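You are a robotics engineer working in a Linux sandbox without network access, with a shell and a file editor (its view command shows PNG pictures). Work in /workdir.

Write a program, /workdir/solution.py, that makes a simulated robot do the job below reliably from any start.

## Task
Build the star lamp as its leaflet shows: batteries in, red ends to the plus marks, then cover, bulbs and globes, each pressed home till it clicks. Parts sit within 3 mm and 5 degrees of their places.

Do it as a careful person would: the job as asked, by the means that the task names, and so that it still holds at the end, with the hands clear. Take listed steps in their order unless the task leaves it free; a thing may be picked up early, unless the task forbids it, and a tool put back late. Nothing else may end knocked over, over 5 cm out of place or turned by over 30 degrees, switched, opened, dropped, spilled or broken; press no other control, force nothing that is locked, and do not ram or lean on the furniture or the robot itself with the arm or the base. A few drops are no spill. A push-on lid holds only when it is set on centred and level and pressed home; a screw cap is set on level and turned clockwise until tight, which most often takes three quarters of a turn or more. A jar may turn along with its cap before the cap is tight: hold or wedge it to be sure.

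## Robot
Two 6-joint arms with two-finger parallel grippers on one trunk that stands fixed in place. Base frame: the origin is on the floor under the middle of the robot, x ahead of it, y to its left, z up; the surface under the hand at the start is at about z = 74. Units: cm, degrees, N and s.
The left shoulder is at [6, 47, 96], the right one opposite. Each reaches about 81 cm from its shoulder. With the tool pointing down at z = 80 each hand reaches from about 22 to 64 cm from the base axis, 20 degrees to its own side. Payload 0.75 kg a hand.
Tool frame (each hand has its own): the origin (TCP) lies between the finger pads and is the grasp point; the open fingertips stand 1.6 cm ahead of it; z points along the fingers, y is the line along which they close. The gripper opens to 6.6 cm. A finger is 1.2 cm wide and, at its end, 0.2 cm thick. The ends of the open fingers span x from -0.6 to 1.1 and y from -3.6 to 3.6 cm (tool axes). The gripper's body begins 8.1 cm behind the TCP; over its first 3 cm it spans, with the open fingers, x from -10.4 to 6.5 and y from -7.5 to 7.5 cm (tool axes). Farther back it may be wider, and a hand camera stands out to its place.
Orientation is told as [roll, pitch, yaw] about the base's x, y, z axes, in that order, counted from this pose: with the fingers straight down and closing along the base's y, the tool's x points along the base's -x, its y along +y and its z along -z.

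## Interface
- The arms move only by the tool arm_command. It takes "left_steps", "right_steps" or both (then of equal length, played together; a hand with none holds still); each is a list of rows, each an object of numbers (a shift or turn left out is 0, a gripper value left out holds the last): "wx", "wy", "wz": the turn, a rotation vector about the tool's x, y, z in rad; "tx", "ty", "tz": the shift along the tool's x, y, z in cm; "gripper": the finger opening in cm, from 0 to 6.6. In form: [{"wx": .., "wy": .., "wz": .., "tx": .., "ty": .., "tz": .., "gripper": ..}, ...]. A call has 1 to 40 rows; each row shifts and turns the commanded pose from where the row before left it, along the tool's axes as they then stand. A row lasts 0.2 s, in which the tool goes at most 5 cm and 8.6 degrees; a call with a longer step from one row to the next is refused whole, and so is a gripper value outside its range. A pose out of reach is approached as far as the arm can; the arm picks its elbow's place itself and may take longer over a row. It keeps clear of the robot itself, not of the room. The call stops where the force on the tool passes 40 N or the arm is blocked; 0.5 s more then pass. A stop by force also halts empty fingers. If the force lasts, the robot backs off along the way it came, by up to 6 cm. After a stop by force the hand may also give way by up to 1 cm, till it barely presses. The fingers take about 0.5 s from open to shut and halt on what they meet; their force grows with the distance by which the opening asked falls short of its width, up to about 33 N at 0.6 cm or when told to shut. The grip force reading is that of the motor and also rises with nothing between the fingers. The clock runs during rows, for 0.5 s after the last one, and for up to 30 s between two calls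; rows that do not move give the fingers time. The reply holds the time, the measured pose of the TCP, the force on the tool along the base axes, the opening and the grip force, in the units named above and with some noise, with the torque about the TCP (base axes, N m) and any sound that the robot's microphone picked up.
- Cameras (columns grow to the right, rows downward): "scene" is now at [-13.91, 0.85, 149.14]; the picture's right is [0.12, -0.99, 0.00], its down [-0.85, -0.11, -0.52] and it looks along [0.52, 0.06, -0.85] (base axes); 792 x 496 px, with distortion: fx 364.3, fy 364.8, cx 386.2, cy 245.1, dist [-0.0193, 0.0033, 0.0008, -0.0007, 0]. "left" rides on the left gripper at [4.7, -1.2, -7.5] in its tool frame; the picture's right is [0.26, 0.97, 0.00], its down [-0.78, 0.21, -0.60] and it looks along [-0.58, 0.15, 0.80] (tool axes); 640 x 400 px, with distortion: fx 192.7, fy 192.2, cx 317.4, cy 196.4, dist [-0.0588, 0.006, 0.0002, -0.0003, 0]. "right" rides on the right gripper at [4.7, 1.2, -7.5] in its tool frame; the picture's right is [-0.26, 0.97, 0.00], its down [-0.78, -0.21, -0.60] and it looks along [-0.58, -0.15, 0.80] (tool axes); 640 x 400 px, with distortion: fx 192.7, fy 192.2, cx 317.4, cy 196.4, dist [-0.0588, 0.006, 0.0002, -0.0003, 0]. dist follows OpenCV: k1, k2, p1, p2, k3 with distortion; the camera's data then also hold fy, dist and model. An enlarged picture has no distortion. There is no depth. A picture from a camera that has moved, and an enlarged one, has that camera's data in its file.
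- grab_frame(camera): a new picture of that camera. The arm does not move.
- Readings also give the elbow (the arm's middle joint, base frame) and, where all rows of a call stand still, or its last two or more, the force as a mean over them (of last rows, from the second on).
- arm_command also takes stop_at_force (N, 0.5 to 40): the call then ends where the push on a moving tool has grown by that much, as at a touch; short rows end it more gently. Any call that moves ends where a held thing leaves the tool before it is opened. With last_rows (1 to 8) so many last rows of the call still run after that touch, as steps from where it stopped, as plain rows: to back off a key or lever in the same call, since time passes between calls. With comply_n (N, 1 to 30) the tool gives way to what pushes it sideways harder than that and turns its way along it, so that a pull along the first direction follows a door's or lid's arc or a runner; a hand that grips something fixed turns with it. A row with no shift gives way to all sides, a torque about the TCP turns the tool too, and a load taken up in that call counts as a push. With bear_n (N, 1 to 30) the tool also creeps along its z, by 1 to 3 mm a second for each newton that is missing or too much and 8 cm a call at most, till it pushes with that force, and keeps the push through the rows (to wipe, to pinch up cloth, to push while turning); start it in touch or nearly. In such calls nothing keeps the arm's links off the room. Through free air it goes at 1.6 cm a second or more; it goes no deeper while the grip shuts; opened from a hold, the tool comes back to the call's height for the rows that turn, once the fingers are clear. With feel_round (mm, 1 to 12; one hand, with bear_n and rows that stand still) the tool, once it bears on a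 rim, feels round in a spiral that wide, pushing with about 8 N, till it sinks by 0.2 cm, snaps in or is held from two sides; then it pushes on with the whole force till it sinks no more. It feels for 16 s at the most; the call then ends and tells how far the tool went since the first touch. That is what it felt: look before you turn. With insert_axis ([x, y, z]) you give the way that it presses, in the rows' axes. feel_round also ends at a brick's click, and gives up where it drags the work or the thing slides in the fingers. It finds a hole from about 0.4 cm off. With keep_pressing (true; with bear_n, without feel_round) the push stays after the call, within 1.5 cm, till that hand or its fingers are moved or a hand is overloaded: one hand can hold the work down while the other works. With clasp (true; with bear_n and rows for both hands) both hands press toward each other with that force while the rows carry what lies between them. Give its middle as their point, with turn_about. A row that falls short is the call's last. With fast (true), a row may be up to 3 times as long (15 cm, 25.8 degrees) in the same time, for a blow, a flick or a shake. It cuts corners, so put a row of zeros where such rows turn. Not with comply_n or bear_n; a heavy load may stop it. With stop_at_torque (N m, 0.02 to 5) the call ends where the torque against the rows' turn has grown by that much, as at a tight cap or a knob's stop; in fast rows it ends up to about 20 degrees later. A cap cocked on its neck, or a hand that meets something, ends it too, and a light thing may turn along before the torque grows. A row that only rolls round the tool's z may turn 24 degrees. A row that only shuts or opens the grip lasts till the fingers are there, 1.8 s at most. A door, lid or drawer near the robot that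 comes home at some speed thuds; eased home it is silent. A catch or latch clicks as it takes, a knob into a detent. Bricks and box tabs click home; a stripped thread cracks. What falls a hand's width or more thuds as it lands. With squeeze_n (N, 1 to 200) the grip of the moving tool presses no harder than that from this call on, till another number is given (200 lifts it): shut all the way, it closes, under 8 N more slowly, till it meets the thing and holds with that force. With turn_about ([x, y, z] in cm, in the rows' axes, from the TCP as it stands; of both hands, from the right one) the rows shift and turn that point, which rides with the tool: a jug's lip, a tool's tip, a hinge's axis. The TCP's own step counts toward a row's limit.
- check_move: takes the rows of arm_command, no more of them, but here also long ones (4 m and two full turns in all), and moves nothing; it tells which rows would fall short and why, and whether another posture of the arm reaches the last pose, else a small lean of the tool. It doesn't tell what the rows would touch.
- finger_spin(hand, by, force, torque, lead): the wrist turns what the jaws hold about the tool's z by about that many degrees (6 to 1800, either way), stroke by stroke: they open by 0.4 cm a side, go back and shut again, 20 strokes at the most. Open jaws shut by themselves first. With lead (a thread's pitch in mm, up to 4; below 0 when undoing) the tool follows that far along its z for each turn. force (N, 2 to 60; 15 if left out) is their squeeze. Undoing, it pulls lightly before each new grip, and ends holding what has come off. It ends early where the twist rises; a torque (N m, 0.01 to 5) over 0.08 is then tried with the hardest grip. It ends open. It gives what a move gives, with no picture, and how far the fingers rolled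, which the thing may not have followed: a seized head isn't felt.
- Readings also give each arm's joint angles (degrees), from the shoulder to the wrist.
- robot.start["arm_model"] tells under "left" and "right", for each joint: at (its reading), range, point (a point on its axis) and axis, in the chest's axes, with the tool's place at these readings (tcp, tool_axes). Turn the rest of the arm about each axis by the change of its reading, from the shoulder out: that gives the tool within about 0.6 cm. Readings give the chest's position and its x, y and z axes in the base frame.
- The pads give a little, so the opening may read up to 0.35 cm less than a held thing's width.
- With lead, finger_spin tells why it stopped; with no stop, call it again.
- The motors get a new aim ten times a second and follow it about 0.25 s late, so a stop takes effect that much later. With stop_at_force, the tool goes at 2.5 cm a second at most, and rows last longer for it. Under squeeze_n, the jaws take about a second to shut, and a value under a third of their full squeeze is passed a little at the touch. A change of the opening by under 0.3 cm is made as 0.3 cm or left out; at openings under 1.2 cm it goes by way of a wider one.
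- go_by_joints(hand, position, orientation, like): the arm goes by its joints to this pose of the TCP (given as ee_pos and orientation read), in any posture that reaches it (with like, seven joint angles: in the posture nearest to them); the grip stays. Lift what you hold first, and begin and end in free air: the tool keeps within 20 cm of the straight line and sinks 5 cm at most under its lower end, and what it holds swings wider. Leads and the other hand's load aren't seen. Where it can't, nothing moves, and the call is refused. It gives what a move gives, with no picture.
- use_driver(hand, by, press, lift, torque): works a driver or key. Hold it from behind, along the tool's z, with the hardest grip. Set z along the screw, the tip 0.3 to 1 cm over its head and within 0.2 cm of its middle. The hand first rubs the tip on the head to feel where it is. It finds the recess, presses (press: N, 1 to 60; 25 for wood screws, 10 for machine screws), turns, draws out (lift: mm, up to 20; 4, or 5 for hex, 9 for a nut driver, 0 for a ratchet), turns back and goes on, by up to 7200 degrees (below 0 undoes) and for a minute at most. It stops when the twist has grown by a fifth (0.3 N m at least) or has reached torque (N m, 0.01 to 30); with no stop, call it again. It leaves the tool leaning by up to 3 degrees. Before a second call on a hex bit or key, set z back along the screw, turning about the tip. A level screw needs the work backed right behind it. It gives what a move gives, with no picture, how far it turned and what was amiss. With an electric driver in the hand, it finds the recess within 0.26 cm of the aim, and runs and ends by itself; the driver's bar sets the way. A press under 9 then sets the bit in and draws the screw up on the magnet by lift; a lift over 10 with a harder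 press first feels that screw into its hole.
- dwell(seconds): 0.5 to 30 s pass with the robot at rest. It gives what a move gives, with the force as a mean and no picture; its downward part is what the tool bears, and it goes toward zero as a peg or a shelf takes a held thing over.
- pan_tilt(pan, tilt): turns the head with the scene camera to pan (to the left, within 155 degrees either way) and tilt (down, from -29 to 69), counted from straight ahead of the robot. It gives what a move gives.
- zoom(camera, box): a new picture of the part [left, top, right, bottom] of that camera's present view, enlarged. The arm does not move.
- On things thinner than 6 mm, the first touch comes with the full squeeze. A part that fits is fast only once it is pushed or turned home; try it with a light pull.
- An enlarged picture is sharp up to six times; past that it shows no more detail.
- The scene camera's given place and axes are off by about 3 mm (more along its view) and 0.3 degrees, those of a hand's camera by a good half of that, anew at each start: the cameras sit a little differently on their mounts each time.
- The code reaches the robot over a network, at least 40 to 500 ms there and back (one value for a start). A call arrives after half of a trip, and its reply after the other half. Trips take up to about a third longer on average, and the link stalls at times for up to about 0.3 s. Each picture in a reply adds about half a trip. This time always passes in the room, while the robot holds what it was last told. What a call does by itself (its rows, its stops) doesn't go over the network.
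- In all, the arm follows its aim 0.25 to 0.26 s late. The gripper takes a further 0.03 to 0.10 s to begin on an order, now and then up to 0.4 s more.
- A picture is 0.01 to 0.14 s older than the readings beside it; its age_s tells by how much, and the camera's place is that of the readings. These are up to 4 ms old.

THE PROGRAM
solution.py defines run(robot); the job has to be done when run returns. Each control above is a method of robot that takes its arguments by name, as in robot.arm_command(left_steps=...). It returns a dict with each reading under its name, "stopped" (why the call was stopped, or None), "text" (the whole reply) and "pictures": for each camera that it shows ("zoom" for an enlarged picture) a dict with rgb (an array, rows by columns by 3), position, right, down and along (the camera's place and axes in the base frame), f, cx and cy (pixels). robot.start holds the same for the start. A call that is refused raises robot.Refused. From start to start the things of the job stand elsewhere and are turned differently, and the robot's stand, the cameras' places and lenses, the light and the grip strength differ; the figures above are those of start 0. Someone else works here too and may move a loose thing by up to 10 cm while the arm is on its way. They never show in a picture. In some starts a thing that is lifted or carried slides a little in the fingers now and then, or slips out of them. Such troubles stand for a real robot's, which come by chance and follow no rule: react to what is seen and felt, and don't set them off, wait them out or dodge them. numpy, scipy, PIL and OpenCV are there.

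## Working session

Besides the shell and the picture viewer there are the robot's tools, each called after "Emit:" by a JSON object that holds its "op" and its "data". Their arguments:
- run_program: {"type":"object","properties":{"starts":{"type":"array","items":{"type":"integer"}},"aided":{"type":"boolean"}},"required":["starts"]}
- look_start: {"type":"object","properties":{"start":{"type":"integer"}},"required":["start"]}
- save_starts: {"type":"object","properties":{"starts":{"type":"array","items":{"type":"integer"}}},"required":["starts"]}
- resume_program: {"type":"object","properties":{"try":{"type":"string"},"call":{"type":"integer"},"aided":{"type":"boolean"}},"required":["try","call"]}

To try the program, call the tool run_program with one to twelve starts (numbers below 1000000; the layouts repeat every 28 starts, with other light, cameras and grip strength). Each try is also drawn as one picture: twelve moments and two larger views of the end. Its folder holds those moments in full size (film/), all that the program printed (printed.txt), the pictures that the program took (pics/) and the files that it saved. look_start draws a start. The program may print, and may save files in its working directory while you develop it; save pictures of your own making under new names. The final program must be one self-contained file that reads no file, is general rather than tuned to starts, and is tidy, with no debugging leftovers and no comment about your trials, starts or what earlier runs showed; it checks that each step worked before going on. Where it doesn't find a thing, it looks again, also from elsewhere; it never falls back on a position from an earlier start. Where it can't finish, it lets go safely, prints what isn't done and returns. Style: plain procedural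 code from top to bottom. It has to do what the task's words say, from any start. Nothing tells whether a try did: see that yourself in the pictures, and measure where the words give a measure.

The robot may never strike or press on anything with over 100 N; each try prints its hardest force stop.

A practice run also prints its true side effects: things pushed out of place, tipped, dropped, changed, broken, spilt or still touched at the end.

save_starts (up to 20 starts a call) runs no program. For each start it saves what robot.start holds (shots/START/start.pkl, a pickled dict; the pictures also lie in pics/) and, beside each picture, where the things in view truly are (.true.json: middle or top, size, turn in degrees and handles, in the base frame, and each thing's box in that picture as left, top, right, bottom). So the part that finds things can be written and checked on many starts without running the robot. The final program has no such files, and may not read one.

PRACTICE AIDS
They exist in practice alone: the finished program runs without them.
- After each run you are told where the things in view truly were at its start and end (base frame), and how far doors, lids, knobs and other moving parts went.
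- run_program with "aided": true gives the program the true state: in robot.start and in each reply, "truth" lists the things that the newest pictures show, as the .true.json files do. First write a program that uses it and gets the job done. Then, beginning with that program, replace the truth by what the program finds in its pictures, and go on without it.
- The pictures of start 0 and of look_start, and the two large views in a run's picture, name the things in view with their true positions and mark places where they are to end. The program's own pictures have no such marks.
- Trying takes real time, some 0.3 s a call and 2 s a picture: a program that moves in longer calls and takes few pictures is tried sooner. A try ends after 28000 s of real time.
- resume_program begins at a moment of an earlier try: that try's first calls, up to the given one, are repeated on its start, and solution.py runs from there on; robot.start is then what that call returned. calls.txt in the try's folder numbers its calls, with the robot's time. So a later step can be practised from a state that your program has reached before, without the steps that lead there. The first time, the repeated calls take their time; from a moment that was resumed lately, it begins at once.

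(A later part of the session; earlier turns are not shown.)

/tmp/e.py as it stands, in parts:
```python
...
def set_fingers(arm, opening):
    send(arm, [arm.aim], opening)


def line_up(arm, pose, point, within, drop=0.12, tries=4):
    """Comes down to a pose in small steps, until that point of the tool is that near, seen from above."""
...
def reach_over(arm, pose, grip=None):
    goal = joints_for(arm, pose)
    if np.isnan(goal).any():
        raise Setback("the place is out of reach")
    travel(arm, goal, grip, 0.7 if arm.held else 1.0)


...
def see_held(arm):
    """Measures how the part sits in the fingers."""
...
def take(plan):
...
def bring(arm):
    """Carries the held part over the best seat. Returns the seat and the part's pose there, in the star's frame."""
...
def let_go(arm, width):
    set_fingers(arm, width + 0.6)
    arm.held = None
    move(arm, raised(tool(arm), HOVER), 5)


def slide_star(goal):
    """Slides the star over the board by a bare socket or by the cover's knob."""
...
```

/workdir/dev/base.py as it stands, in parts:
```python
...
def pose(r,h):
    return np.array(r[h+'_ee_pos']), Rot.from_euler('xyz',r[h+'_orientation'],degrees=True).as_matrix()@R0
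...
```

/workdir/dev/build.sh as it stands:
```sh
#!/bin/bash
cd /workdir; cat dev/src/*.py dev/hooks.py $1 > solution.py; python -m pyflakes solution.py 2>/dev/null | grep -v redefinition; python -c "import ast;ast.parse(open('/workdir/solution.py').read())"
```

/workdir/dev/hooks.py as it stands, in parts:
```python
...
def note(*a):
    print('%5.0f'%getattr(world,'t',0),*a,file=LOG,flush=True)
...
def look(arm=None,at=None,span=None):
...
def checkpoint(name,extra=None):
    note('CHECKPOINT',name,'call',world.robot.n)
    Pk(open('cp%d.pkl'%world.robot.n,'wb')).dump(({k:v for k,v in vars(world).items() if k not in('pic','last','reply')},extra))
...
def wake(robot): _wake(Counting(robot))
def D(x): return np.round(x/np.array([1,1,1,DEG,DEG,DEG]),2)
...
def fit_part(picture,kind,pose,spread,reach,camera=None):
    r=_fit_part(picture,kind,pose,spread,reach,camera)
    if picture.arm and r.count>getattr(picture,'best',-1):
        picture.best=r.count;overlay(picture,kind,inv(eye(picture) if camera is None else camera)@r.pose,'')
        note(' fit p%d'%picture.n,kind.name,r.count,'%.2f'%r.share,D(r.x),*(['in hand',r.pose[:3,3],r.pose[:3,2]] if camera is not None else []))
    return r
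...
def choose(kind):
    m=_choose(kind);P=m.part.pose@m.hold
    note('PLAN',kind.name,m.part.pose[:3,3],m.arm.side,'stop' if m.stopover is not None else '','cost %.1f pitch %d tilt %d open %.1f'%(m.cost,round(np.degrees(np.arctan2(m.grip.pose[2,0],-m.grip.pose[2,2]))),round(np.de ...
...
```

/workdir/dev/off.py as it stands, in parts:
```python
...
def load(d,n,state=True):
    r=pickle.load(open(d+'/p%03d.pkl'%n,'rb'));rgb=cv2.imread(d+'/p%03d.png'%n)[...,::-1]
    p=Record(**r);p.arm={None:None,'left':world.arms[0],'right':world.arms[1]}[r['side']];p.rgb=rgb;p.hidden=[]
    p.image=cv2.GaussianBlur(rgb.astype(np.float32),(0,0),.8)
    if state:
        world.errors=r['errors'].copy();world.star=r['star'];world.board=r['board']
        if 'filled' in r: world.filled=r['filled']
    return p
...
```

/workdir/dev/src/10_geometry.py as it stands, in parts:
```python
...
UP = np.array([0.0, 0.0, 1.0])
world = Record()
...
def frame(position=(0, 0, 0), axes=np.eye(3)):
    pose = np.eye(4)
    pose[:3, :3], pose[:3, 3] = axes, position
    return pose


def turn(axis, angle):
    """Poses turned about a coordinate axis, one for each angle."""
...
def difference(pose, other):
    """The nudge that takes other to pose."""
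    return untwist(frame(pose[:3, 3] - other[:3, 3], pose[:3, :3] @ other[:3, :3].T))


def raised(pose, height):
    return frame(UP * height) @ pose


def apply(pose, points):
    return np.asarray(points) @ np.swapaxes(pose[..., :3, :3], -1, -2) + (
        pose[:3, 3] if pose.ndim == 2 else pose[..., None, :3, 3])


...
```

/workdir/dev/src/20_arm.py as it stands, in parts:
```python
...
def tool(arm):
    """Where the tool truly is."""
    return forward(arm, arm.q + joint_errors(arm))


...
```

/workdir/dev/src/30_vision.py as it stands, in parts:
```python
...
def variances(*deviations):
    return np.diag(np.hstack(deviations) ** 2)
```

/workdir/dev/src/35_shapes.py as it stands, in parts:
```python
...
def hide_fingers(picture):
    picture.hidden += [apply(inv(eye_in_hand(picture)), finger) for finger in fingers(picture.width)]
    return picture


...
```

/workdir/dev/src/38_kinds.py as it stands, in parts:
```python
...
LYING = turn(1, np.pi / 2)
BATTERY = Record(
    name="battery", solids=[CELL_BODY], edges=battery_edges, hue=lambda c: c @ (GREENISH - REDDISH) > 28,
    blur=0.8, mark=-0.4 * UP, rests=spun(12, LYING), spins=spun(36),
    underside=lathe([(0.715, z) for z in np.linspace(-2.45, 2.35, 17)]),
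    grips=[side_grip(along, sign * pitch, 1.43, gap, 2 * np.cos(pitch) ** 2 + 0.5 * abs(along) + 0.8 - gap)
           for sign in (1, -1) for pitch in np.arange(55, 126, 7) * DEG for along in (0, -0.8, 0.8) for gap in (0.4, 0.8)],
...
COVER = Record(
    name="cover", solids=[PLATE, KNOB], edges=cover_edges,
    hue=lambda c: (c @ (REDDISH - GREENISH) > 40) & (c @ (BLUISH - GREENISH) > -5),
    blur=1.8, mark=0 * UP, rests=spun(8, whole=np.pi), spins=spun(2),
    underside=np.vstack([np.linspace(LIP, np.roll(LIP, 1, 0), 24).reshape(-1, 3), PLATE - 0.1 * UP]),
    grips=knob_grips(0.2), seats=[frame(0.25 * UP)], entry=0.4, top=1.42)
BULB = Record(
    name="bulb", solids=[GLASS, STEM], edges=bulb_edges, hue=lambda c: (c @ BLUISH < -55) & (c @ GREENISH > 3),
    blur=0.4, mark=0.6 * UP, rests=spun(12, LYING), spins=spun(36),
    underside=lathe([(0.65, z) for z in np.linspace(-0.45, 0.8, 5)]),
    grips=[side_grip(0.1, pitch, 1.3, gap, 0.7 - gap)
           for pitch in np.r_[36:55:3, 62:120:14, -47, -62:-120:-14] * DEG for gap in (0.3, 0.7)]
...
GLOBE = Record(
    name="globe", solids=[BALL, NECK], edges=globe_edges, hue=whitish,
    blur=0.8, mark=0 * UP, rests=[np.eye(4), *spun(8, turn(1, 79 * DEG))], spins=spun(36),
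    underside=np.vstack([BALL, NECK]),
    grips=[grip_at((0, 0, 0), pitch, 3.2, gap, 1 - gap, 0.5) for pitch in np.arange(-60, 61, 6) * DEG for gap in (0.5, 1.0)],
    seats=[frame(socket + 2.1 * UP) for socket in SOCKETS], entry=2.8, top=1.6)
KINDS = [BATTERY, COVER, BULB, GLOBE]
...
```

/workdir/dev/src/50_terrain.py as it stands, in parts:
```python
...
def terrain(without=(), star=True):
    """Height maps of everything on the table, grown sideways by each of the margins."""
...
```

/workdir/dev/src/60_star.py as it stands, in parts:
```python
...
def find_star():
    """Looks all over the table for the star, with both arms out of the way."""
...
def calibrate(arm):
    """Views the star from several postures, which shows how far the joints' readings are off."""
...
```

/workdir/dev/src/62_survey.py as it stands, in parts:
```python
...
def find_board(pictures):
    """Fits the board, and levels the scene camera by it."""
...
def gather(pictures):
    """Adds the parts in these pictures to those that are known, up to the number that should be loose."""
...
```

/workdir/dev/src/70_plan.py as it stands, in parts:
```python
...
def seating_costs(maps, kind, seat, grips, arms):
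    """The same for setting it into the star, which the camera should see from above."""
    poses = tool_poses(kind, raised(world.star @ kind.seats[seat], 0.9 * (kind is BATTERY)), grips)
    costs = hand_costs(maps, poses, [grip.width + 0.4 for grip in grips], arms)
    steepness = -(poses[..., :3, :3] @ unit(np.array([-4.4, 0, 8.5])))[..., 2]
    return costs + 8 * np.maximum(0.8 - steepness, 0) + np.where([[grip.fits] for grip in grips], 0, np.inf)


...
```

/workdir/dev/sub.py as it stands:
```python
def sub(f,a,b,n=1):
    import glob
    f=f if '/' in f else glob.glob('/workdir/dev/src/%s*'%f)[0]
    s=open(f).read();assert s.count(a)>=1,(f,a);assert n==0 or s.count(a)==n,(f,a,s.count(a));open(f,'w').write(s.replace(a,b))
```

View /workdir/start0/pics/000_scene.png

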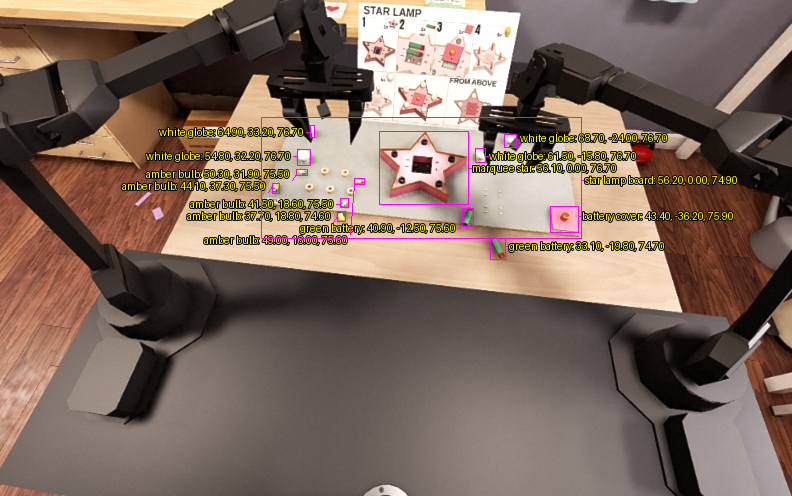

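```bash
cd /workdir; ls runs | tail -8; ls runs/024_start4 | head -50; cat runs/024_start4/log.txt; cat tr.py; cat dev/off.py; cat dev/mont.py; cat dev/t_plan.py; cat dev/t_survey.py; nproc
```

```text
022_start3
022_start4
022_start5
022_start7
022_start8
023_start4
023_start7
024_start4
calls.txt
cp59.pkl
cp60.pkl
cp61.pkl
cp62.pkl
cp63.pkl
cp64.pkl
cp65.pkl
cp66.pkl
cp67.pkl
cp68.pkl
cp69.pkl
cp71.pkl
cp72.pkl
cp74.pkl
cp75.pkl
cp77.pkl
cp80.pkl
cp81.pkl
cp83.pkl
cp84.pkl
cp85.pkl
cp86.pkl
cp87.pkl
cp88.pkl
cp89.pkl
cp90.pkl
film
film.png
log.txt
o000.png
o002.png
o003.png
o004.png
o005.png
o007.png
p000.pkl
p000.png
p001.pkl
p001.png
p002.pkl
p002.png
p003.pkl
p003.png
p004.pkl
p004.png
p005.pkl
p005.png
p006.pkl
p006.png
  119  fit p0 battery 47 0.90 [-0.03 -0.01  0.02 -0.   -1.11 -0.64] in hand [0.55 0.   1.14] [-0.96  0.02 -0.26]
  119 star p1 ok 272 0.85 [0.05 0.18 0.23] [ 0.37  0.   -0.22] -> [48.92 -1.14 77.22 -0.04  0.02 -5.86] cpu 0.1
  126 lined [-0.08  0.04  2.41  0.14  0.09  0.05] [-1.0, -0.7, 2.3] 1.31
  127 down [ 0.11  0.19  2.17  0.61 -0.33 -0.02] [-0.2, -0.9, 2.8] 1.31
  128 down [ 0.06  0.12  1.59  0.53 -0.13 -0.05] [-1.0, -0.5, 2.5] 1.31
  129 down [ 0.2   0.13  1.28  0.72 -0.33 -0.19] [2.0, 0.7, 4.0] 1.31
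  130 down [ 0.16  0.12  0.9   0.73 -0.33 -0.27] [1.2, 0.3, 3.9] 1.31
  130  fit p2 battery 47 0.89 [-0.03 -0.02 -0.02 -0.21 -0.88  0.43] in hand [ 0.52 -0.01  1.12] [-0.96  0.01 -0.28]
  130 seen [ 0.14  0.08  0.91 -0.06 -0.32 -0.88] [1.2, 0.3, 3.9] 1.31
  131 push 6 [-0.01  0.02  0.57 -0.46 -0.28 -0.67] [-0.7, 1.7, 5.4] 1.31
  132 !! None {'heard': 'snap'} ['heard: snap']
  132 push 12 [-0.14 -0.13  0.1  -0.96 -0.15 -0.24] [10.3, 10.9, 9.5] 1.31
  132  fit p3 battery 36 0.68 [ 0.05  0.01 -0.03  0.02 -2.81 -0.75] in hand [ 0.57 -0.    1.09] [-0.95  0.02 -0.32]
  132 seen [-0.13 -0.09  0.15 -3.85  0.    0.01] [10.3, 10.9, 9.5] 1.31
  134 push 18 [-0.15 -0.13  0.11 -4.17 -0.17  0.15] [7.2, 9.5, 13.8] 1.31
  135 push 24 [-0.15 -0.23  0.09 -4.69 -0.62  0.31] [12.5, 13.6, 18.0] 1.31
  135  fit p4 battery 41 0.76 [ 0.09  0.01 -0.07 -0.14 -1.21 -0.11] in hand [0.66 0.   1.02] [-0.94  0.02 -0.34]
  135 seen [-0.15 -0.15  0.18 -5.91 -0.65  0.17] [12.5, 13.6, 18.0] 1.31
  135 time_s: 135.2
left_ee_pos: [42.28, 52.24, 107.56]
left_orientation: [-1.6, -15.4, 8.7]
left_force: [1.8, 0.0, -0.5]
left_moment: [0.01, 0.0, 0.0]
left_width: 4.0
left_finger_force: 0.1
left_joint angles: [-9.2, -8.7, 0.0, 98.2, 1.8, 75.2, -0.9]
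left_elbow: [7.4, 47.19, 126.59]
right_ee_pos: [49.9, -2.98, 77.19]
right_orientation: [8.5, 14.8, -95.3]
right_force: [12.5, 13.6, 18.0]
right_moment: [0.42, -0.45, -0.05]
right_width: 1.31
right_finger_force: 33.0
right_joint angles: [44.1, 57.3, 0.0, 54.0, 3.9, 52.0, 138.5]
right_elbow: [26.39, -27.23, 107.2]
right joints allow a turn about the tool's z of: [30.0, -310.0]
chest position: [-0.01, 0.02, 96.0]
chest axes: [[1.0, 0.0, 0.0001], [0.0, 1.0, -0.0003], [-0.0001, 0.0003, 1.0]]
head pan, tilt: [0.0, 45.1]
  137 eased [-0.17 -0.16  0.15 -5.14  0.38 -0.3 ] [-11.8, -10.6, 0.1] 1.31
  137  fit p5 battery 36 0.65 [-0.02  0.03 -0.05  0.31  1.78 -1.35] in hand [0.64 0.04 0.98] [-0.95  0.05 -0.31]
  137 seen [-0.15 -0.19  0.2  -3.63  0.08  1.34] [-11.8, -10.6, 0.1] 1.31
  137 star p6 ok 256 0.85 [-0.14 -0.13  0.03] [ 0.08  0.18 -0.33] -> [48.86 -1.21 77.24 -0.03  0.02 -5.91] cpu 0.0
  140  fit p7 battery 70 0.78 [-0.13 -0.14 -0.17 -0.2   0.36  0.46]
  140 battery [-0.13 -0.14  0.23 -0.2   0.36  0.46]
  143 lined [ 0.    0.04  0.56 -0.12 -0.31 -0.03] [-13.0, -13.1, 1.7] 0.42
  144 down [ 0.22  0.28  0.29  0.54 -1.03 -0.07] [3.9, 1.9, 3.5] 0.42
  145 push 5 [-0.01  0.07 -0.37 -0.24 -0.58  0.24] [-3.7, -3.1, 7.4] 0.38
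  146 push 10 [-0.1   0.03 -0.4  -0.41 -0.28  0.2 ] [-1.5, -0.1, 10.6] 0.38
  147 push 15 [-0.2  -0.03 -0.44 -0.73 -0.26  0.7 ] [-3.8, -1.8, 13.3] 0.38
  149 push 20 [-0.27 -0.05 -0.45 -1.04 -0.43  0.95] [14.0, 17.2, 20.7] 0.42
  150 push 25 [-0.36 -0.07 -0.51 -1.15 -0.42  1.25] [0.9, 3.5, 22.1] 0.58
  151 !! stopped in row 3 (right hand): the force on the tool passed its limit at 40 N (the readings are from after the stop); the commanded pose is now the measured one {} ['stops so far: 1, the hardest at 40 N', 'stopped in row 3 (right hand): the force on the tool passed its limit at 40 N (the readings are from after the stop); the commanded pose is now the measured one']
import json
def things(s):
    seen={}
    for c in ['scene','left','right']:
        for t in json.load(open(f'shots/{s}/pics/000_{c}.true.json'))['things']:
            seen[(t['name'],tuple(t['centre']))]=t
    return [seen[k] for k in sorted(seen)]
import glob,pickle,sys,time,os
sys.path.insert(0,'/workdir/dev')
for f in sorted(glob.glob('/workdir/dev/src/*.py')): exec(compile(open(f).read(),f,'exec'))
np.set_printoptions(precision=2,suppress=True,linewidth=170)
from mont import mont
world.filled={"battery": [], "cover": [], "bulb": [], "globe": []};world.parts=[];world.fixtures=[]
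if 'fitted_parts' not in globals(): fitted_parts=lambda:[]
world.arms=[Record(side=s,slot=slice(12*i,12*i+12),mirror=np.array([g,1,1,g,1,g]),shoulder=np.array([6,47*g,96.]),bias=np.zeros(6),held=None,parked=True) for i,(s,g) in enumerate((('left',1),('right',-1)))]
def rdir(run,s=None): return glob.glob('/workdir/runs/%03d_start%s'%(run,'*' if s is None else s))[0]
def load(d,n,state=True):
    r=pickle.load(open(d+'/p%03d.pkl'%n,'rb'));rgb=cv2.imread(d+'/p%03d.png'%n)[...,::-1]
    p=Record(**r);p.arm={None:None,'left':world.arms[0],'right':world.arms[1]}[r['side']];p.rgb=rgb;p.hidden=[]
    p.image=cv2.GaussianBlur(rgb.astype(np.float32),(0,0),.8)
    if state:
        world.errors=r['errors'].copy();world.star=r['star'];world.board=r['board']
        if 'filled' in r: world.filled=r['filled']
    return p
def dots(p,T,e,im=None,col=(0,255,0),check=True):
    im=np.ascontiguousarray(p.rgb[...,::-1]).copy() if im is None else im
    uv=pixels(p,apply(T,e[0]));ok=in_view(p,uv)
    for s in p.hidden: ok&=~covered(p,uv,s,2+p.f/150)
    if not ok.any(): return im
    d,f=find_edges(p,uv[ok],e[1][ok],e[2][ok],3)
    for u,g in zip(uv[ok],f&(np.abs(d)<1.5)): cv2.circle(im,tuple(np.round(u*8).astype(int).tolist()),10,col if g or not check else (0,0,255),-1,cv2.LINE_AA,3)
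    return im
import cv2,numpy as np,sys,glob,os
def mont(files,out='/workdir/pics/m.png',cols=2,w=792):
    ims=[]
    for f in files:
        im=cv2.imread(f) if isinstance(f,str) else f
        im=cv2.resize(im,(w,int(w*.63)),interpolation=cv2.INTER_AREA if im.shape[1]>w else cv2.INTER_CUBIC)
        if isinstance(f,str): cv2.putText(im,os.path.basename(f)[:-4],(4,16),0,.5,(0,255,255),1)
        ims.append(im)
    while len(ims)%cols: ims.append(ims[0]*0)
    cv2.imwrite(out,np.vstack([np.hstack(ims[i:i+cols]) for i in range(0,len(ims),cols)]))
if __name__=='__main__':
    a=sys.argv[1:];cols=2
    if a[0].isdigit(): cols=int(a[0]);a=a[1:]
    mont([f for f in a if not os.path.basename(f).startswith('000_')],cols=cols,w=1584//cols)
exec(open('/workdir/dev/off.py').read())
L=pickle.load(open('dev/layouts.pkl','rb'));K={k.name:k for k in KINDS};world.errors=np.zeros(36)
def desc(m):
    P=m.part.pose@m.hold;return '%s%s %.1f p%d t%d o%.1f'%(m.arm.side[0].upper(),'*' if m.stopover is not None else '',m.cost,round(np.degrees(np.arctan2(m.grip.pose[2,0],-m.grip.pose[2,2]))),round(np.degrees(np.arccos(-P[2,2]))),m.grip.opening)
for s in sorted(L):
    world.board,world.star,ps=L[s];world.parts=[Record(kind=K[n],pose=p,trouble=0) for n,p in ps];world.filled={k:[] for k in K}
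    world.star=frame((-float(sys.argv[1]),0,0))@world.star;t0=time.time();print(s,world.star[:2,3],end=' ')
    for kind in KINDS:
        print('|',kind.name[:2],end=' ');n=0
        while len(world.filled[kind.name])<len(kind.seats) and n<12:
            m=choose(kind);print(desc(m),end=', ');n+=1
            if not np.isfinite(m.cost): break
            if m.stopover is not None: m.part.pose=m.stopover;continue
            maps=terrain();seats=[i for i in range(len(kind.seats)) if i not in world.filled[kind.name]]
            c=[seating_costs(maps,kind,i,[m.grip],[m.arm]).min()-.5*min(5,seating_costs(maps,kind,i,kind.grips,world.arms).min()) for i in seats]
            world.filled[kind.name].append(seats[np.argmin(c)]);world.parts=[p for p in world.parts if p is not m.part]
    print('%.0fs'%(time.time()-t0))
exec(open('/workdir/dev/off.py').read())
sys.path.insert(0,'/workdir');from tr import things
E={k.name:[] for k in KINDS};S={}
for d in sorted(glob.glob('runs/022_start*')+glob.glob('runs/021_start*')):
    s=int(d[14:]);o=2 if d[5:8]=='021' and s==19 else 0
    if d[5:8]=='021' and s==15: continue
    P=[load(d,i+o) for i in range(3,7)];t0=time.time()
    world.doubt=variances([1]*24,[.4]*3,[.2*DEG]*3,0,0,.25,.001,.001,0);world.parts=[]
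    world.board=frame((60,0,world.star[2,3]-2.7))
    find_board(P);gather(P)
    T=things(s);off=world.board[:3,3]-[[t['centre'][0]+.1,t['centre'][1],74.9] for t in T if 'marq' in t['name']][0]
    bad=[]
    for p in world.parts:
        c=apply(p.pose,dict(globe=(0,0,-.25),cover=(0,0,.4)).get(p.kind.name,(0,0,0)))-off
        t=min([t for t in T if t['name'].endswith(p.kind.name)],key=lambda t:norm(c-t['centre']));e=c-t['centre']
        ax=p.pose[:3,0 if p.kind is COVER else 2];a=(np.degrees(np.arctan2(ax[1],ax[0]))-t['yaw']+45)%90-45
        E[p.kind.name].append(np.r_[e,a*(p.kind is not GLOBE),p.score])
        if norm(e)>.6 or p.score<.7 or (p.kind is GLOBE and p.pose[2,2]<.9): bad.append((p.kind.name,t['centre'],e.round(2).tolist(),round(a),round(p.score,2)))
    print(s,len(world.parts),'%.1fs'%(time.time()-t0),off,bad)
    S[s]=(world.board,world.star,[(p.kind.name,p.pose) for p in world.parts])
for k,v in E.items(): print(k,np.mean(v,0),np.std(v,0))
pickle.dump(S,open('dev/layouts.pkl','wb'))
2
```

```bash
cd /workdir; python - <<'E'
import pickle
s=pickle.load(open('shots/0/start.pkl','rb'));print(s['arm_model']['left']['range'],s['arm_model']['left']['at'])
E
cat > /tmp/b.py <<'E'
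exec(open('/workdir/dev/off.py').read())
L=pickle.load(open('dev/layouts.pkl','rb'));K={k.name:k for k in KINDS};world.errors=np.zeros(36)
for s in (0,3,4,5,7):
    world.board,star,ps=L[s];world.parts=[];world.filled={k:[] for k in K}
    for dx,dy in((0,0),(3,0),(4.5,0),(6,0),(7.5,0),(4.5,4),(7.5,4)):
        world.star=frame((-dx,dy*(np.sign(star[1,3]) if abs(star[1,3])>2 else 1),0))@star;t0=time.time();maps=terrain()
        print(s,world.star[:2,3],[np.array([seating_costs(maps,k,i,k.grips,world.arms).min() for i in range(len(k.seats))]) for k in KINDS],'%.1f'%(time.time()-t0))
E
python /tmp/b.py | sed 's/array//g'
```

```text
[[-175.0, 175.0], [-104.0, 70.0], [0.0, 0.0], [2.0, 178.0], [-175.0, 175.0], [-105.0, 126.0], [-175.0, 175.0]] [50.45, 9.12, 0.0, 75.92, 0.01, 95.64, 50.4]
0 [54.43  0.01] [([2.2 , 2.52]), ([0.]), ([1.27, 0.  , 0.  , 0.  , 0.  ]), ([6.56, 0.  , 0.  , 0.  , 0.  ])] 0.1
0 [51.43  0.01] [([0.66, 1.62]), ([0.]), ([0.2, 0. , 0. , 0. , 0. ]), ([0.95, 0.  , 0.  , 0.  , 0.  ])] 0.1
0 [49.93  0.01] [([0.78, 1.62]), ([0.]), ([0.01, 0.  , 0.  , 0.  , 0.  ]), ([0.13, 0.  , 0.  , 0.  , 0.  ])] 0.1
0 [48.43  0.01] [([0.45, 1.62]), ([0.]), ([0., 0., 0., 0., 0.]), ([0.04, 0.  , 0.  , 0.  , 0.  ])] 0.1
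0 [46.93  0.01] [([0.38, 0.5 ]), ([0.]), ([0., 0., 0., 0., 0.]), ([0., 0., 0., 0., 0.])] 0.1
0 [49.93  4.01] [([0.33, 0.48]), ([0.]), ([0., 0., 0., 0., 0.]), ([0., 0., 0., 0., 0.])] 0.1
0 [46.93  4.01] [([0.33, 0.39]), ([0.]), ([0., 0., 0., 0., 0.]), ([0., 0., 0., 0., 0.])] 0.1
3 [54.04  0.93] [([2.25, 1.84]), ([0.]), ([0.69, 0.  , 0.  , 0.  , 0.  ]), ([5.58, 0.  , 0.  , 0.  , 0.  ])] 0.1
3 [51.04  0.93] [([0.81, 1.62]), ([0.]), ([0.03, 0.  , 0.  , 0.  , 0.  ]), ([0.23, 0.  , 0.  , 0.  , 0.  ])] 0.1
3 [49.54  0.93] [([0.39, 1.18]), ([0.]), ([0., 0., 0., 0., 0.]), ([0.02, 0.  , 0.  , 0.  , 0.  ])] 0.1
3 [48.04  0.93] [([0.38, 1.34]), ([0.]), ([0., 0., 0., 0., 0.]), ([0., 0., 0., 0., 0.])] 0.1
3 [46.54  0.93] [([0.33, 0.45]), ([0.]), ([0., 0., 0., 0., 0.]), ([0., 0., 0., 0., 0.])] 0.2
3 [49.54  4.93] [([0.33, 0.45]), ([0.]), ([0., 0., 0., 0., 0.]), ([0., 0., 0., 0., 0.])] 0.1
3 [46.54  4.93] [([0.33, 0.35]), ([0.]), ([0., 0., 0., 0., 0.]), ([0., 0., 0., 0., 0.])] 0.1
4 [53.92 -0.41] [([2.42, 1.98]), ([0.]), ([0.83, 0.  , 0.  , 0.  , 0.  ]), ([5.79, 0.  , 0.  , 0.  , 0.  ])] 0.1
4 [50.92 -0.41] [([0.91, 1.62]), ([0.]), ([0.07, 0.  , 0.  , 0.  , 0.  ]), ([0.81, 0.  , 0.  , 0.  , 0.  ])] 0.1
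4 [49.42 -0.41] [([0.51, 1.62]), ([0.]), ([0., 0., 0., 0., 0.]), ([0.09, 0.  , 0.  , 0.  , 0.  ])] 0.1
4 [47.92 -0.41] [([0.38, 0.98]), ([0.]), ([0., 0., 0., 0., 0.]), ([0., 0., 0., 0., 0.])] 0.1
4 [46.42 -0.41] [([0.33, 0.85]), ([0.]), ([0., 0., 0., 0., 0.]), ([0., 0., 0., 0., 0.])] 0.1
4 [49.42  3.59] [([0.33, 0.96]), ([0.]), ([0., 0., 0., 0., 0.]), ([0., 0., 0., 0., 0.])] 0.1
4 [46.42  3.59] [([0.33, 0.38]), ([0.]), ([0., 0., 0., 0., 0.]), ([0., 0., 0., 0., 0.])] 0.1
5 [60.04 -5.03] [([ inf, 5.28]), ([0.]), ([ inf, 0.46, 0.  , 0.  , 0.  ]), ([ inf, 0.87, 0.  , 0.  , 0.  ])] 0.1
5 [57.04 -5.03] [([1.67, 2.16]), ([0.]), ([0.74, 0.  , 0.  , 0.  , 0.  ]), ([5.65, 0.09, 0.  , 0.  , 0.  ])] 0.1
5 [55.54 -5.03] [([1.47, 1.64]), ([0.]), ([0.25, 0.  , 0.  , 0.  , 0.  ]), ([0.71, 0.01, 0.  , 0.  , 0.  ])] 0.1
5 [54.04 -5.03] [([0.45, 1.62]), ([0.]), ([0.04, 0.  , 0.  , 0.  , 0.  ]), ([0.11, 0.  , 0.  , 0.  , 0.  ])] 0.1
5 [52.54 -5.03] [([0.41, 1.35]), ([0.]), ([0., 0., 0., 0., 0.]), ([0.09, 0.  , 0.  , 0.  , 0.  ])] 0.1
5 [55.54 -9.03] [([0.41, 1.62]), ([0.]), ([0., 0., 0., 0., 0.]), ([0.06, 0.02, 0.  , 0.  , 0.  ])] 0.1
5 [52.54 -9.03] [([0.33, 0.44]), ([0.]), ([0., 0., 0., 0., 0.]), ([0., 0., 0., 0., 0.])] 0.1
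7 [54.7  -4.68] [([1.04, 1.62]), ([0.]), ([0.07, 0.  , 0.  , 0.  , 0.  ]), ([0.3, 0. , 0. , 0. , 0. ])] 0.1
7 [51.7  -4.68] [([0.38, 1.62]), ([0.]), ([0., 0., 0., 0., 0.]), ([0., 0., 0., 0., 0.])] 0.1
7 [50.2  -4.68] [([0.34, 0.95]), ([0.]), ([0., 0., 0., 0., 0.]), ([0., 0., 0., 0., 0.])] 0.1
7 [48.7  -4.68] [([0.33, 0.53]), ([0.]), ([0., 0., 0., 0., 0.]), ([0., 0., 0., 0., 0.])] 0.1
7 [47.2  -4.68] [([0.33, 0.38]), ([0.]), ([0., 0., 0., 0., 0.]), ([0., 0., 0., 0., 0.])] 0.1
7 [50.2  -8.68] [([0.33, 0.38]), ([0.]), ([0., 0., 0., 0., 0.]), ([0., 0., 0., 0., 0.])] 0.1
7 [47.2  -8.68] [([0.33, 0.33]), ([0.]), ([0., 0., 0., 0., 0.]), ([0., 0., 0., 0., 0.])] 0.1
```

```bash
cd /workdir; cat dev/sub.py; python - <<'E'
import sys;sys.path.insert(0,'dev')
from sub import sub
sub('20','''    world.clicks += "click" in reply["text"].lower()
    return reply
''','''    return listen(reply)
''')
sub('20','''def take_readings(reply):''','''def listen(reply):
    world.clicks += any(sound in str(reply.get("heard")) for sound in ("snap", "click"))
    return reply


def take_readings(reply):''')
sub('30','''data = world.robot.zoom(camera=arm.side if arm else "scene", box=box)["pictures"]["zoom"]''','''data = listen(world.robot.zoom(camera=arm.side if arm else "scene", box=box))["pictures"]["zoom"]''')
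sub('38','''seats=[frame((x, 0, -1.5)) @ turn(2, -np.pi / 2) @ LYING for x in (1.27, -1.27)], entry=2.2, top=0.7)''','''seats=[frame((x, 0, -1.2)) @ turn(2, -np.pi / 2) @ LYING for x in (1.27, -1.27)], entry=1.9, mouth=1.9, lead=0, top=0.7)''')
sub('38','''entry=0.4, top=1.42)''','''entry=0.4, mouth=0.4, lead=-0.6, top=1.42)''')
sub('38','''entry=0.83, top=1.3)''','''entry=0.83, mouth=0.83, lead=-1.3, top=1.3)''')
sub('38','''entry=2.8, top=1.6)''','''entry=2.8, mouth=1.0, lead=-2.1, top=1.6)''')
sub('70','''0.9 * (kind is BATTERY)''','''0.6 * (kind is BATTERY)''')
sub('62','''def gather(pictures):''','''def gather(pictures):''')
E
cat > dev/src/85_fit.py <<'E'


def shove(arm, point, depth_left):
    """Presses down harder and harder until it clicks, then eases off."""
    base, clicks = arm.aim, world.clicks
    for force in (6, 12, 18, 24):
        lean_on(arm, point, base, force)
        if world.clicks > clicks or (force > 6 and depth_left() > 0.6):
            break
    lean_on(arm, point, base, 2)
    return world.clicks > clicks


def insert(arm, home, offset):
    """One try at lowering the held part into its place and pressing it home."""
    part, kind = arm.held, arm.held.kind
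    see_held(arm)
    place = frame(offset) @ star_near(arm, (world.star @ home)[:3, 3]) @ home
    goal = place @ inv(part.in_hand)
    lead = apply(inv(goal), place[:3, 3] + kind.lead * UP)
    if kind.entry > kind.mouth:
        line_up(arm, raised(goal, kind.entry + 0.3), lead, 0.15)
    line_up(arm, raised(goal, kind.mouth + 0.3), lead, 0.07, tries=6)

    def depth_left():
        return apply(tool(arm), lead)[2] - apply(goal, lead)[2]

    for _ in range(int(kind.mouth / 0.5) + 1):
        move(arm, raised(tool(arm), -0.6), 1.5, free=False)
        if depth_left() < 0.4:
            break
    return shove(arm, lead, depth_left)
E
cat > /tmp/t.py <<'E'
_lean=lean_on
def lean_on(arm,point,base,force):
    _lean(arm,point,base,force);st(arm,'lean %d'%force)
def st(arm,t):
    if getattr(world,'H',None) is not None and arm.held: note('   ',t,D(difference(tool(arm)@arm.held.in_hand,world.H)),arm.force,arm.width)
_move=move
def move(arm,pose,speed=6.0,grip=None,free=True):
    _move(arm,pose,speed,grip,free);st(arm,'move' if free else 'down')
_star_near=star_near
def star_near(arm,at):
    S=_star_near(arm,at)
    if getattr(world,'home',None) is not None: world.H=S@world.home
    return S
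def survey():
    find_star()
    tiles=[look(at=(x,y,75),span=60) for y in(-24,24) for x in(33,62)];find_board(tiles);world.parts=[];gather(tiles)
    note('parts',[(p.kind.name,p.pose[:2,3].round(1).tolist()) for p in world.parts])
def run(robot):
    wake(robot);find_star()
    for a in world.arms: calibrate(a)
    survey();checkpoint('surveyed')
    if abs(world.star[1,3])<3 or world.star[0,3]>57:
        try: slide_star(frame((-4.5,0,0))@world.star)
        except Setback as e: note('SETBACK',e)
        survey()
    for kind in (COVER,BULB,GLOBE):
      for attempt in range(2):
        try:
            world.home=world.H=None
            plan=choose(kind);checkpoint('take')
            if plan.stopover is not None: note('needs stopover');break
            a=plan.arm;take(plan)
            if kind is GLOBE: world.filled['globe']=[i for i in range(5) if i not in world.filled['bulb']]*0
            if kind is GLOBE:
                keep=GLOBE.seats;seat=world.filled['bulb'][0];maps=terrain();g=[Record(pose=inv(a.held.in_hand),width=3.2,fits=True)]
                c=seating_costs(maps,kind,seat,g,[a])[0,0];note('cost',c.min())
                if not np.isfinite(c.min()): seat,home=bring(a)
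                else:
                    home=kind.seats[seat]@kind.spins[np.argmin(c)];reach_over(a,raised(world.star@home@inv(a.held.in_hand),kind.entry+1.5))
            else: seat,home=bring(a)
            world.home=home;checkpoint('brought',(seat,home))
            for k in range(2):
                ok=insert(a,home,(0,0,0));note('INSERT',kind.name,ok)
                see_held(a);st(a,'seen')
                if ok or k: break
                move(a,raised(tool(a),kind.entry+1),3)
            H=world.H;let_go(a,plan.grip.width);world.H=None
            p=hide_fingers(look(a,H[:3,3],14));r=fit_part(p,kind,H,variances(.3,.3,.5,.05,.05,.05),25);note('AFTER',kind.name,D(difference(r.pose,H)),r.share)
            world.filled[kind.name].append(seat);break
        except Setback as e:
            note('SETBACK',e)
            for a in world.arms:
                if not a.parked: a.held=None;set_fingers(a,a.width+1);move(a,raised(tool(a),4))
            survey()
E
dev/build.sh /tmp/t.py
```

```text
def sub(f,a,b,n=1):
    import glob
    f=f if '/' in f else glob.glob('/workdir/dev/src/%s*'%f)[0]
    s=open(f).read();assert s.count(a)>=1,(f,a);assert n==0 or s.count(a)==n,(f,a,s.count(a));open(f,'w').write(s.replace(a,b))
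```

Emit:
{"op": "run_program", "data": {"starts": [0,4,7,8]}}

```text
start 0: the program ran to its end; ended at 219 s after 123 calls; force stops 0; side effects: none; picture: runs/025_start0/film.png
truly, at the start (base frame, cm): marquee star middle [56.1, 0.0, 76.7], turned -90.0 degrees; green battery middle [33.1, -19.8, 74.7], turned -155.0 degrees; green battery middle [40.9, -12.5, 75.6], turned -15.0 degrees; battery cover middle [43.4, -36.2, 75.9], turned -90.0 degrees; amber bulb middle [49.0, 16.0, 75.6], turned 15.0 degrees; amber bulb middle [37.7, 18.8, 74.6], turned -147.0 degrees; amber bulb middle [41.5, 18.6, 75.5], turned 67.0 degrees; amber bulb middle [50.3, 31.9, 75.5], turned -14.0 degrees; amber bulb middle [44.1, 37.3, 75.5], turned -96.0 degrees; white globe middle [54.8, 32.2, 76.7], turned 39.0 degrees; white globe middle [64.9, 33.2, 76.7], turned 54.0 degrees; white globe middle [61.5, -15.8, 76.7], turned -32.0 degrees; white globe middle [68.7, -24.0, 76.7], turned -53.0 degrees; white globe middle [70.3, -32.2, 76.7], turned 75.0 degrees; star lamp board middle [56.2, 0.0, 74.9], turned -90.0 degrees
truly, at the end (base frame, cm): marquee star middle [51.7, -0.5, 76.7], turned -91.0 degrees; green battery middle [33.1, -19.8, 74.7], turned -155.0 degrees; green battery middle [40.9, -12.5, 75.6], turned -15.0 degrees; battery cover middle [50.5, -0.5, 78.3], turned 89.0 degrees; amber bulb middle [44.1, 4.3, 79.1], turned 175.0 degrees; amber bulb middle [37.7, 18.8, 74.6], turned -147.0 degrees; amber bulb middle [41.5, 18.6, 75.6], turned 68.0 degrees; amber bulb middle [50.2, 31.9, 75.6], turned -14.0 degrees; amber bulb middle [44.1, 37.3, 75.6], turned -96.0 degrees; white globe middle [54.8, 32.2, 76.7], turned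 39.0 degrees; white globe middle [44.1, 4.3, 79.5], turned -97.0 degrees; white globe middle [61.5, -15.8, 76.7], turned -32.0 degrees; white globe middle [68.7, -24.0, 76.7], turned -53.0 degrees; white globe middle [70.3, -32.2, 76.7], turned 75.0 degrees; star lamp board middle [56.2, 0.0, 74.9], turned -90.0 degrees; star lamp leaflet middle [83.3, 0.0, 87.3], turned -90.0 degrees

start 4: the program ran to its end; ended at 218 s after 131 calls; force stops 0; side effects: none; picture: runs/025_start4/film.png
truly, at the start (base frame, cm): marquee star middle [56.1, 0.0, 76.7], turned -90.0 degrees; green battery middle [29.9, -20.6, 74.7], turned 0.0 degrees; green battery middle [26.3, -0.1, 74.7], turned 46.0 degrees; battery cover middle [48.7, -30.8, 75.9], turned -99.0 degrees; amber bulb middle [43.7, 30.7, 75.5], turned 55.0 degrees; amber bulb middle [47.9, 36.6, 75.5], turned -11.0 degrees; amber bulb middle [43.7, 24.9, 75.5], turned -158.0 degrees; amber bulb middle [42.3, 27.7, 75.5], turned 7.0 degrees; amber bulb middle [50.7, 29.2, 75.5], turned -35.0 degrees; white globe middle [56.7, 33.5, 76.7], turned 58.0 degrees; white globe middle [55.8, 21.9, 76.7], turned -145.0 degrees; white globe middle [67.3, -31.4, 76.7], turned 31.0 degrees; white globe middle [60.3, -32.7, 76.7], turned -35.0 degrees; white globe middle [56.8, -24.1, 76.7], turned -124.0 degrees; star lamp board middle [56.2, 0.0, 74.9], turned -90.0 degrees
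truly, at the end (base frame, cm): marquee star middle [52.1, 1.5, 76.7], turned -84.0 degrees; green battery middle [29.9, -20.6, 74.7], turned 0.0 degrees; green battery middle [26.3, -0.1, 74.7], turned 46.0 degrees; battery cover middle [50.9, 1.4, 78.3], turned 97.0 degrees; amber bulb middle [44.0, 31.1, 75.6], turned 50.0 degrees; amber bulb middle [43.9, 5.3, 79.2], turned 26.0 degrees; amber bulb middle [43.7, 24.9, 75.6], turned -158.0 degrees; amber bulb middle [42.8, 27.8, 75.6], turned 5.0 degrees; amber bulb middle [51.1, 28.9, 75.6], turned -33.0 degrees; white globe middle [43.9, 5.3, 79.5], turned -52.0 degrees; white globe middle [55.8, 21.9, 76.7], turned -145.0 degrees; white globe middle [67.3, -31.4, 76.7], turned 31.0 degrees; white globe middle [60.3, -32.7, 76.7], turned -35.0 degrees; white globe middle [56.8, -24.1, 76.7], turned -124.0 degrees; star lamp board middle [56.2, 0.0, 74.9], turned -90.0 degrees; star lamp leaflet middle [83.3, 0.0, 87.3], turned -90.0 degrees

start 7: the program ran to its end; ended at 214 s after 108 calls; force stops 0; side effects: none; picture: runs/025_start7/film.png
truly, at the start (base frame, cm): marquee star middle [56.1, -5.0, 76.7], turned -90.0 degrees; green battery middle [31.8, -16.2, 74.7], turned -126.0 degrees; green battery middle [43.7, -32.3, 75.6], turned 125.0 degrees; battery cover middle [44.9, -41.8, 75.9], turned 153.0 degrees; amber bulb middle [30.7, 20.7, 74.7], turned 124.0 degrees; amber bulb middle [50.0, 33.4, 75.5], turned 44.0 degrees; amber bulb middle [32.9, 19.5, 74.6], turned -167.0 degrees; amber bulb middle [42.3, 14.8, 75.6], turned -17.0 degrees; amber bulb middle [30.0, 14.7, 74.6], turned 43.0 degrees; white globe middle [66.7, 16.9, 76.7], turned -67.0 degrees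; white globe middle [56.4, 19.7, 76.7], turned 88.0 degrees; white globe middle [63.7, -40.2, 76.7], turned 31.0 degrees; white globe middle [56.3, -38.9, 76.7], turned -3.0 degrees; white globe middle [72.0, -29.3, 76.7], turned -10.0 degrees; star lamp board middle [56.2, -5.0, 74.9], turned -90.0 degrees
truly, at the end (base frame, cm): marquee star middle [55.8, -5.1, 76.7], turned -89.0 degrees; green battery middle [31.8, -16.2, 74.7], turned -126.0 degrees; green battery middle [43.7, -32.3, 75.6], turned 125.0 degrees; battery cover middle [54.6, -5.2, 78.3], turned -88.0 degrees; amber bulb middle [30.7, 20.7, 74.7], turned 124.0 degrees; amber bulb middle [50.0, 33.4, 75.6], turned 44.0 degrees; amber bulb middle [32.9, 19.5, 74.6], turned -167.0 degrees; amber bulb middle [42.3, 14.8, 75.6], turned -17.0 degrees; amber bulb middle [48.0, -0.6, 79.1], turned 94.0 degrees; white globe middle [66.7, 16.9, 76.7], turned -67.0 degrees; white globe middle [56.4, 19.7, 76.7], turned 88.0 degrees; white globe middle [48.3, -10.0, 79.5], turned -77.0 degrees; white globe middle [72.0, -29.3, 76.7], turned -10.0 degrees; star lamp board middle [56.2, -5.0, 74.9], turned -90.0 degrees; star lamp leaflet middle [83.3, -5.0, 87.3], turned -90.0 degrees

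start 8: the program ran to its end; ended at 246 s after 126 calls; force stops 0; side effects: none; picture: runs/025_start8/film.png
truly, at the start (base frame, cm): marquee star middle [56.1, 0.0, 76.7], turned -90.0 degrees; green battery middle [25.3, -8.6, 74.7], turned 26.0 degrees; green battery middle [42.7, -36.8, 75.6], turned 177.0 degrees; battery cover middle [47.0, -26.3, 75.9], turned -171.0 degrees; amber bulb middle [48.5, -14.1, 75.5], turned -36.0 degrees; amber bulb middle [33.8, 17.1, 74.6], turned 31.0 degrees; amber bulb middle [41.7, 37.5, 75.5], turned -39.0 degrees; amber bulb middle [43.5, 33.3, 75.5], turned -40.0 degrees; amber bulb middle [29.2, 18.5, 74.6], turned -54.0 degrees; white globe middle [69.0, 28.8, 76.7], turned 128.0 degrees; white globe middle [62.0, 30.4, 76.7], turned -72.0 degrees; white globe middle [58.3, -25.3, 76.7], turned -66.0 degrees; white globe middle [65.3, -19.7, 76.7], turned 162.0 degrees; white globe middle [62.2, -31.9, 76.7], turned -178.0 degrees; star lamp board middle [56.2, 0.0, 74.9], turned -90.0 degrees
truly, at the end (base frame, cm): marquee star middle [51.5, -1.1, 76.7], turned -91.0 degrees; green battery middle [25.3, -8.6, 74.7], turned 26.0 degrees; green battery middle [42.7, -36.9, 75.6], turned 177.0 degrees; battery cover middle [50.4, -1.1, 78.3], turned 89.0 degrees; amber bulb middle [48.8, -14.4, 75.6], turned -41.0 degrees; amber bulb middle [43.8, -5.7, 79.2], turned 162.0 degrees; amber bulb middle [42.0, 37.2, 75.6], turned -44.0 degrees; amber bulb middle [43.9, 33.0, 75.6], turned -35.0 degrees; amber bulb middle [29.2, 18.5, 74.6], turned -54.0 degrees; white globe middle [69.0, 28.8, 76.7], turned 128.0 degrees; white globe middle [62.0, 30.4, 76.7], turned -72.0 degrees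; white globe middle [43.8, -5.7, 79.5], turned -18.0 degrees; white globe middle [65.3, -19.7, 76.7], turned 162.0 degrees; white globe middle [62.2, -31.9, 76.7], turned -178.0 degrees; star lamp board middle [56.2, 0.0, 74.9], turned -90.0 degrees; star lamp leaflet middle [83.3, 0.0, 87.3], turned -90.0 degrees
```

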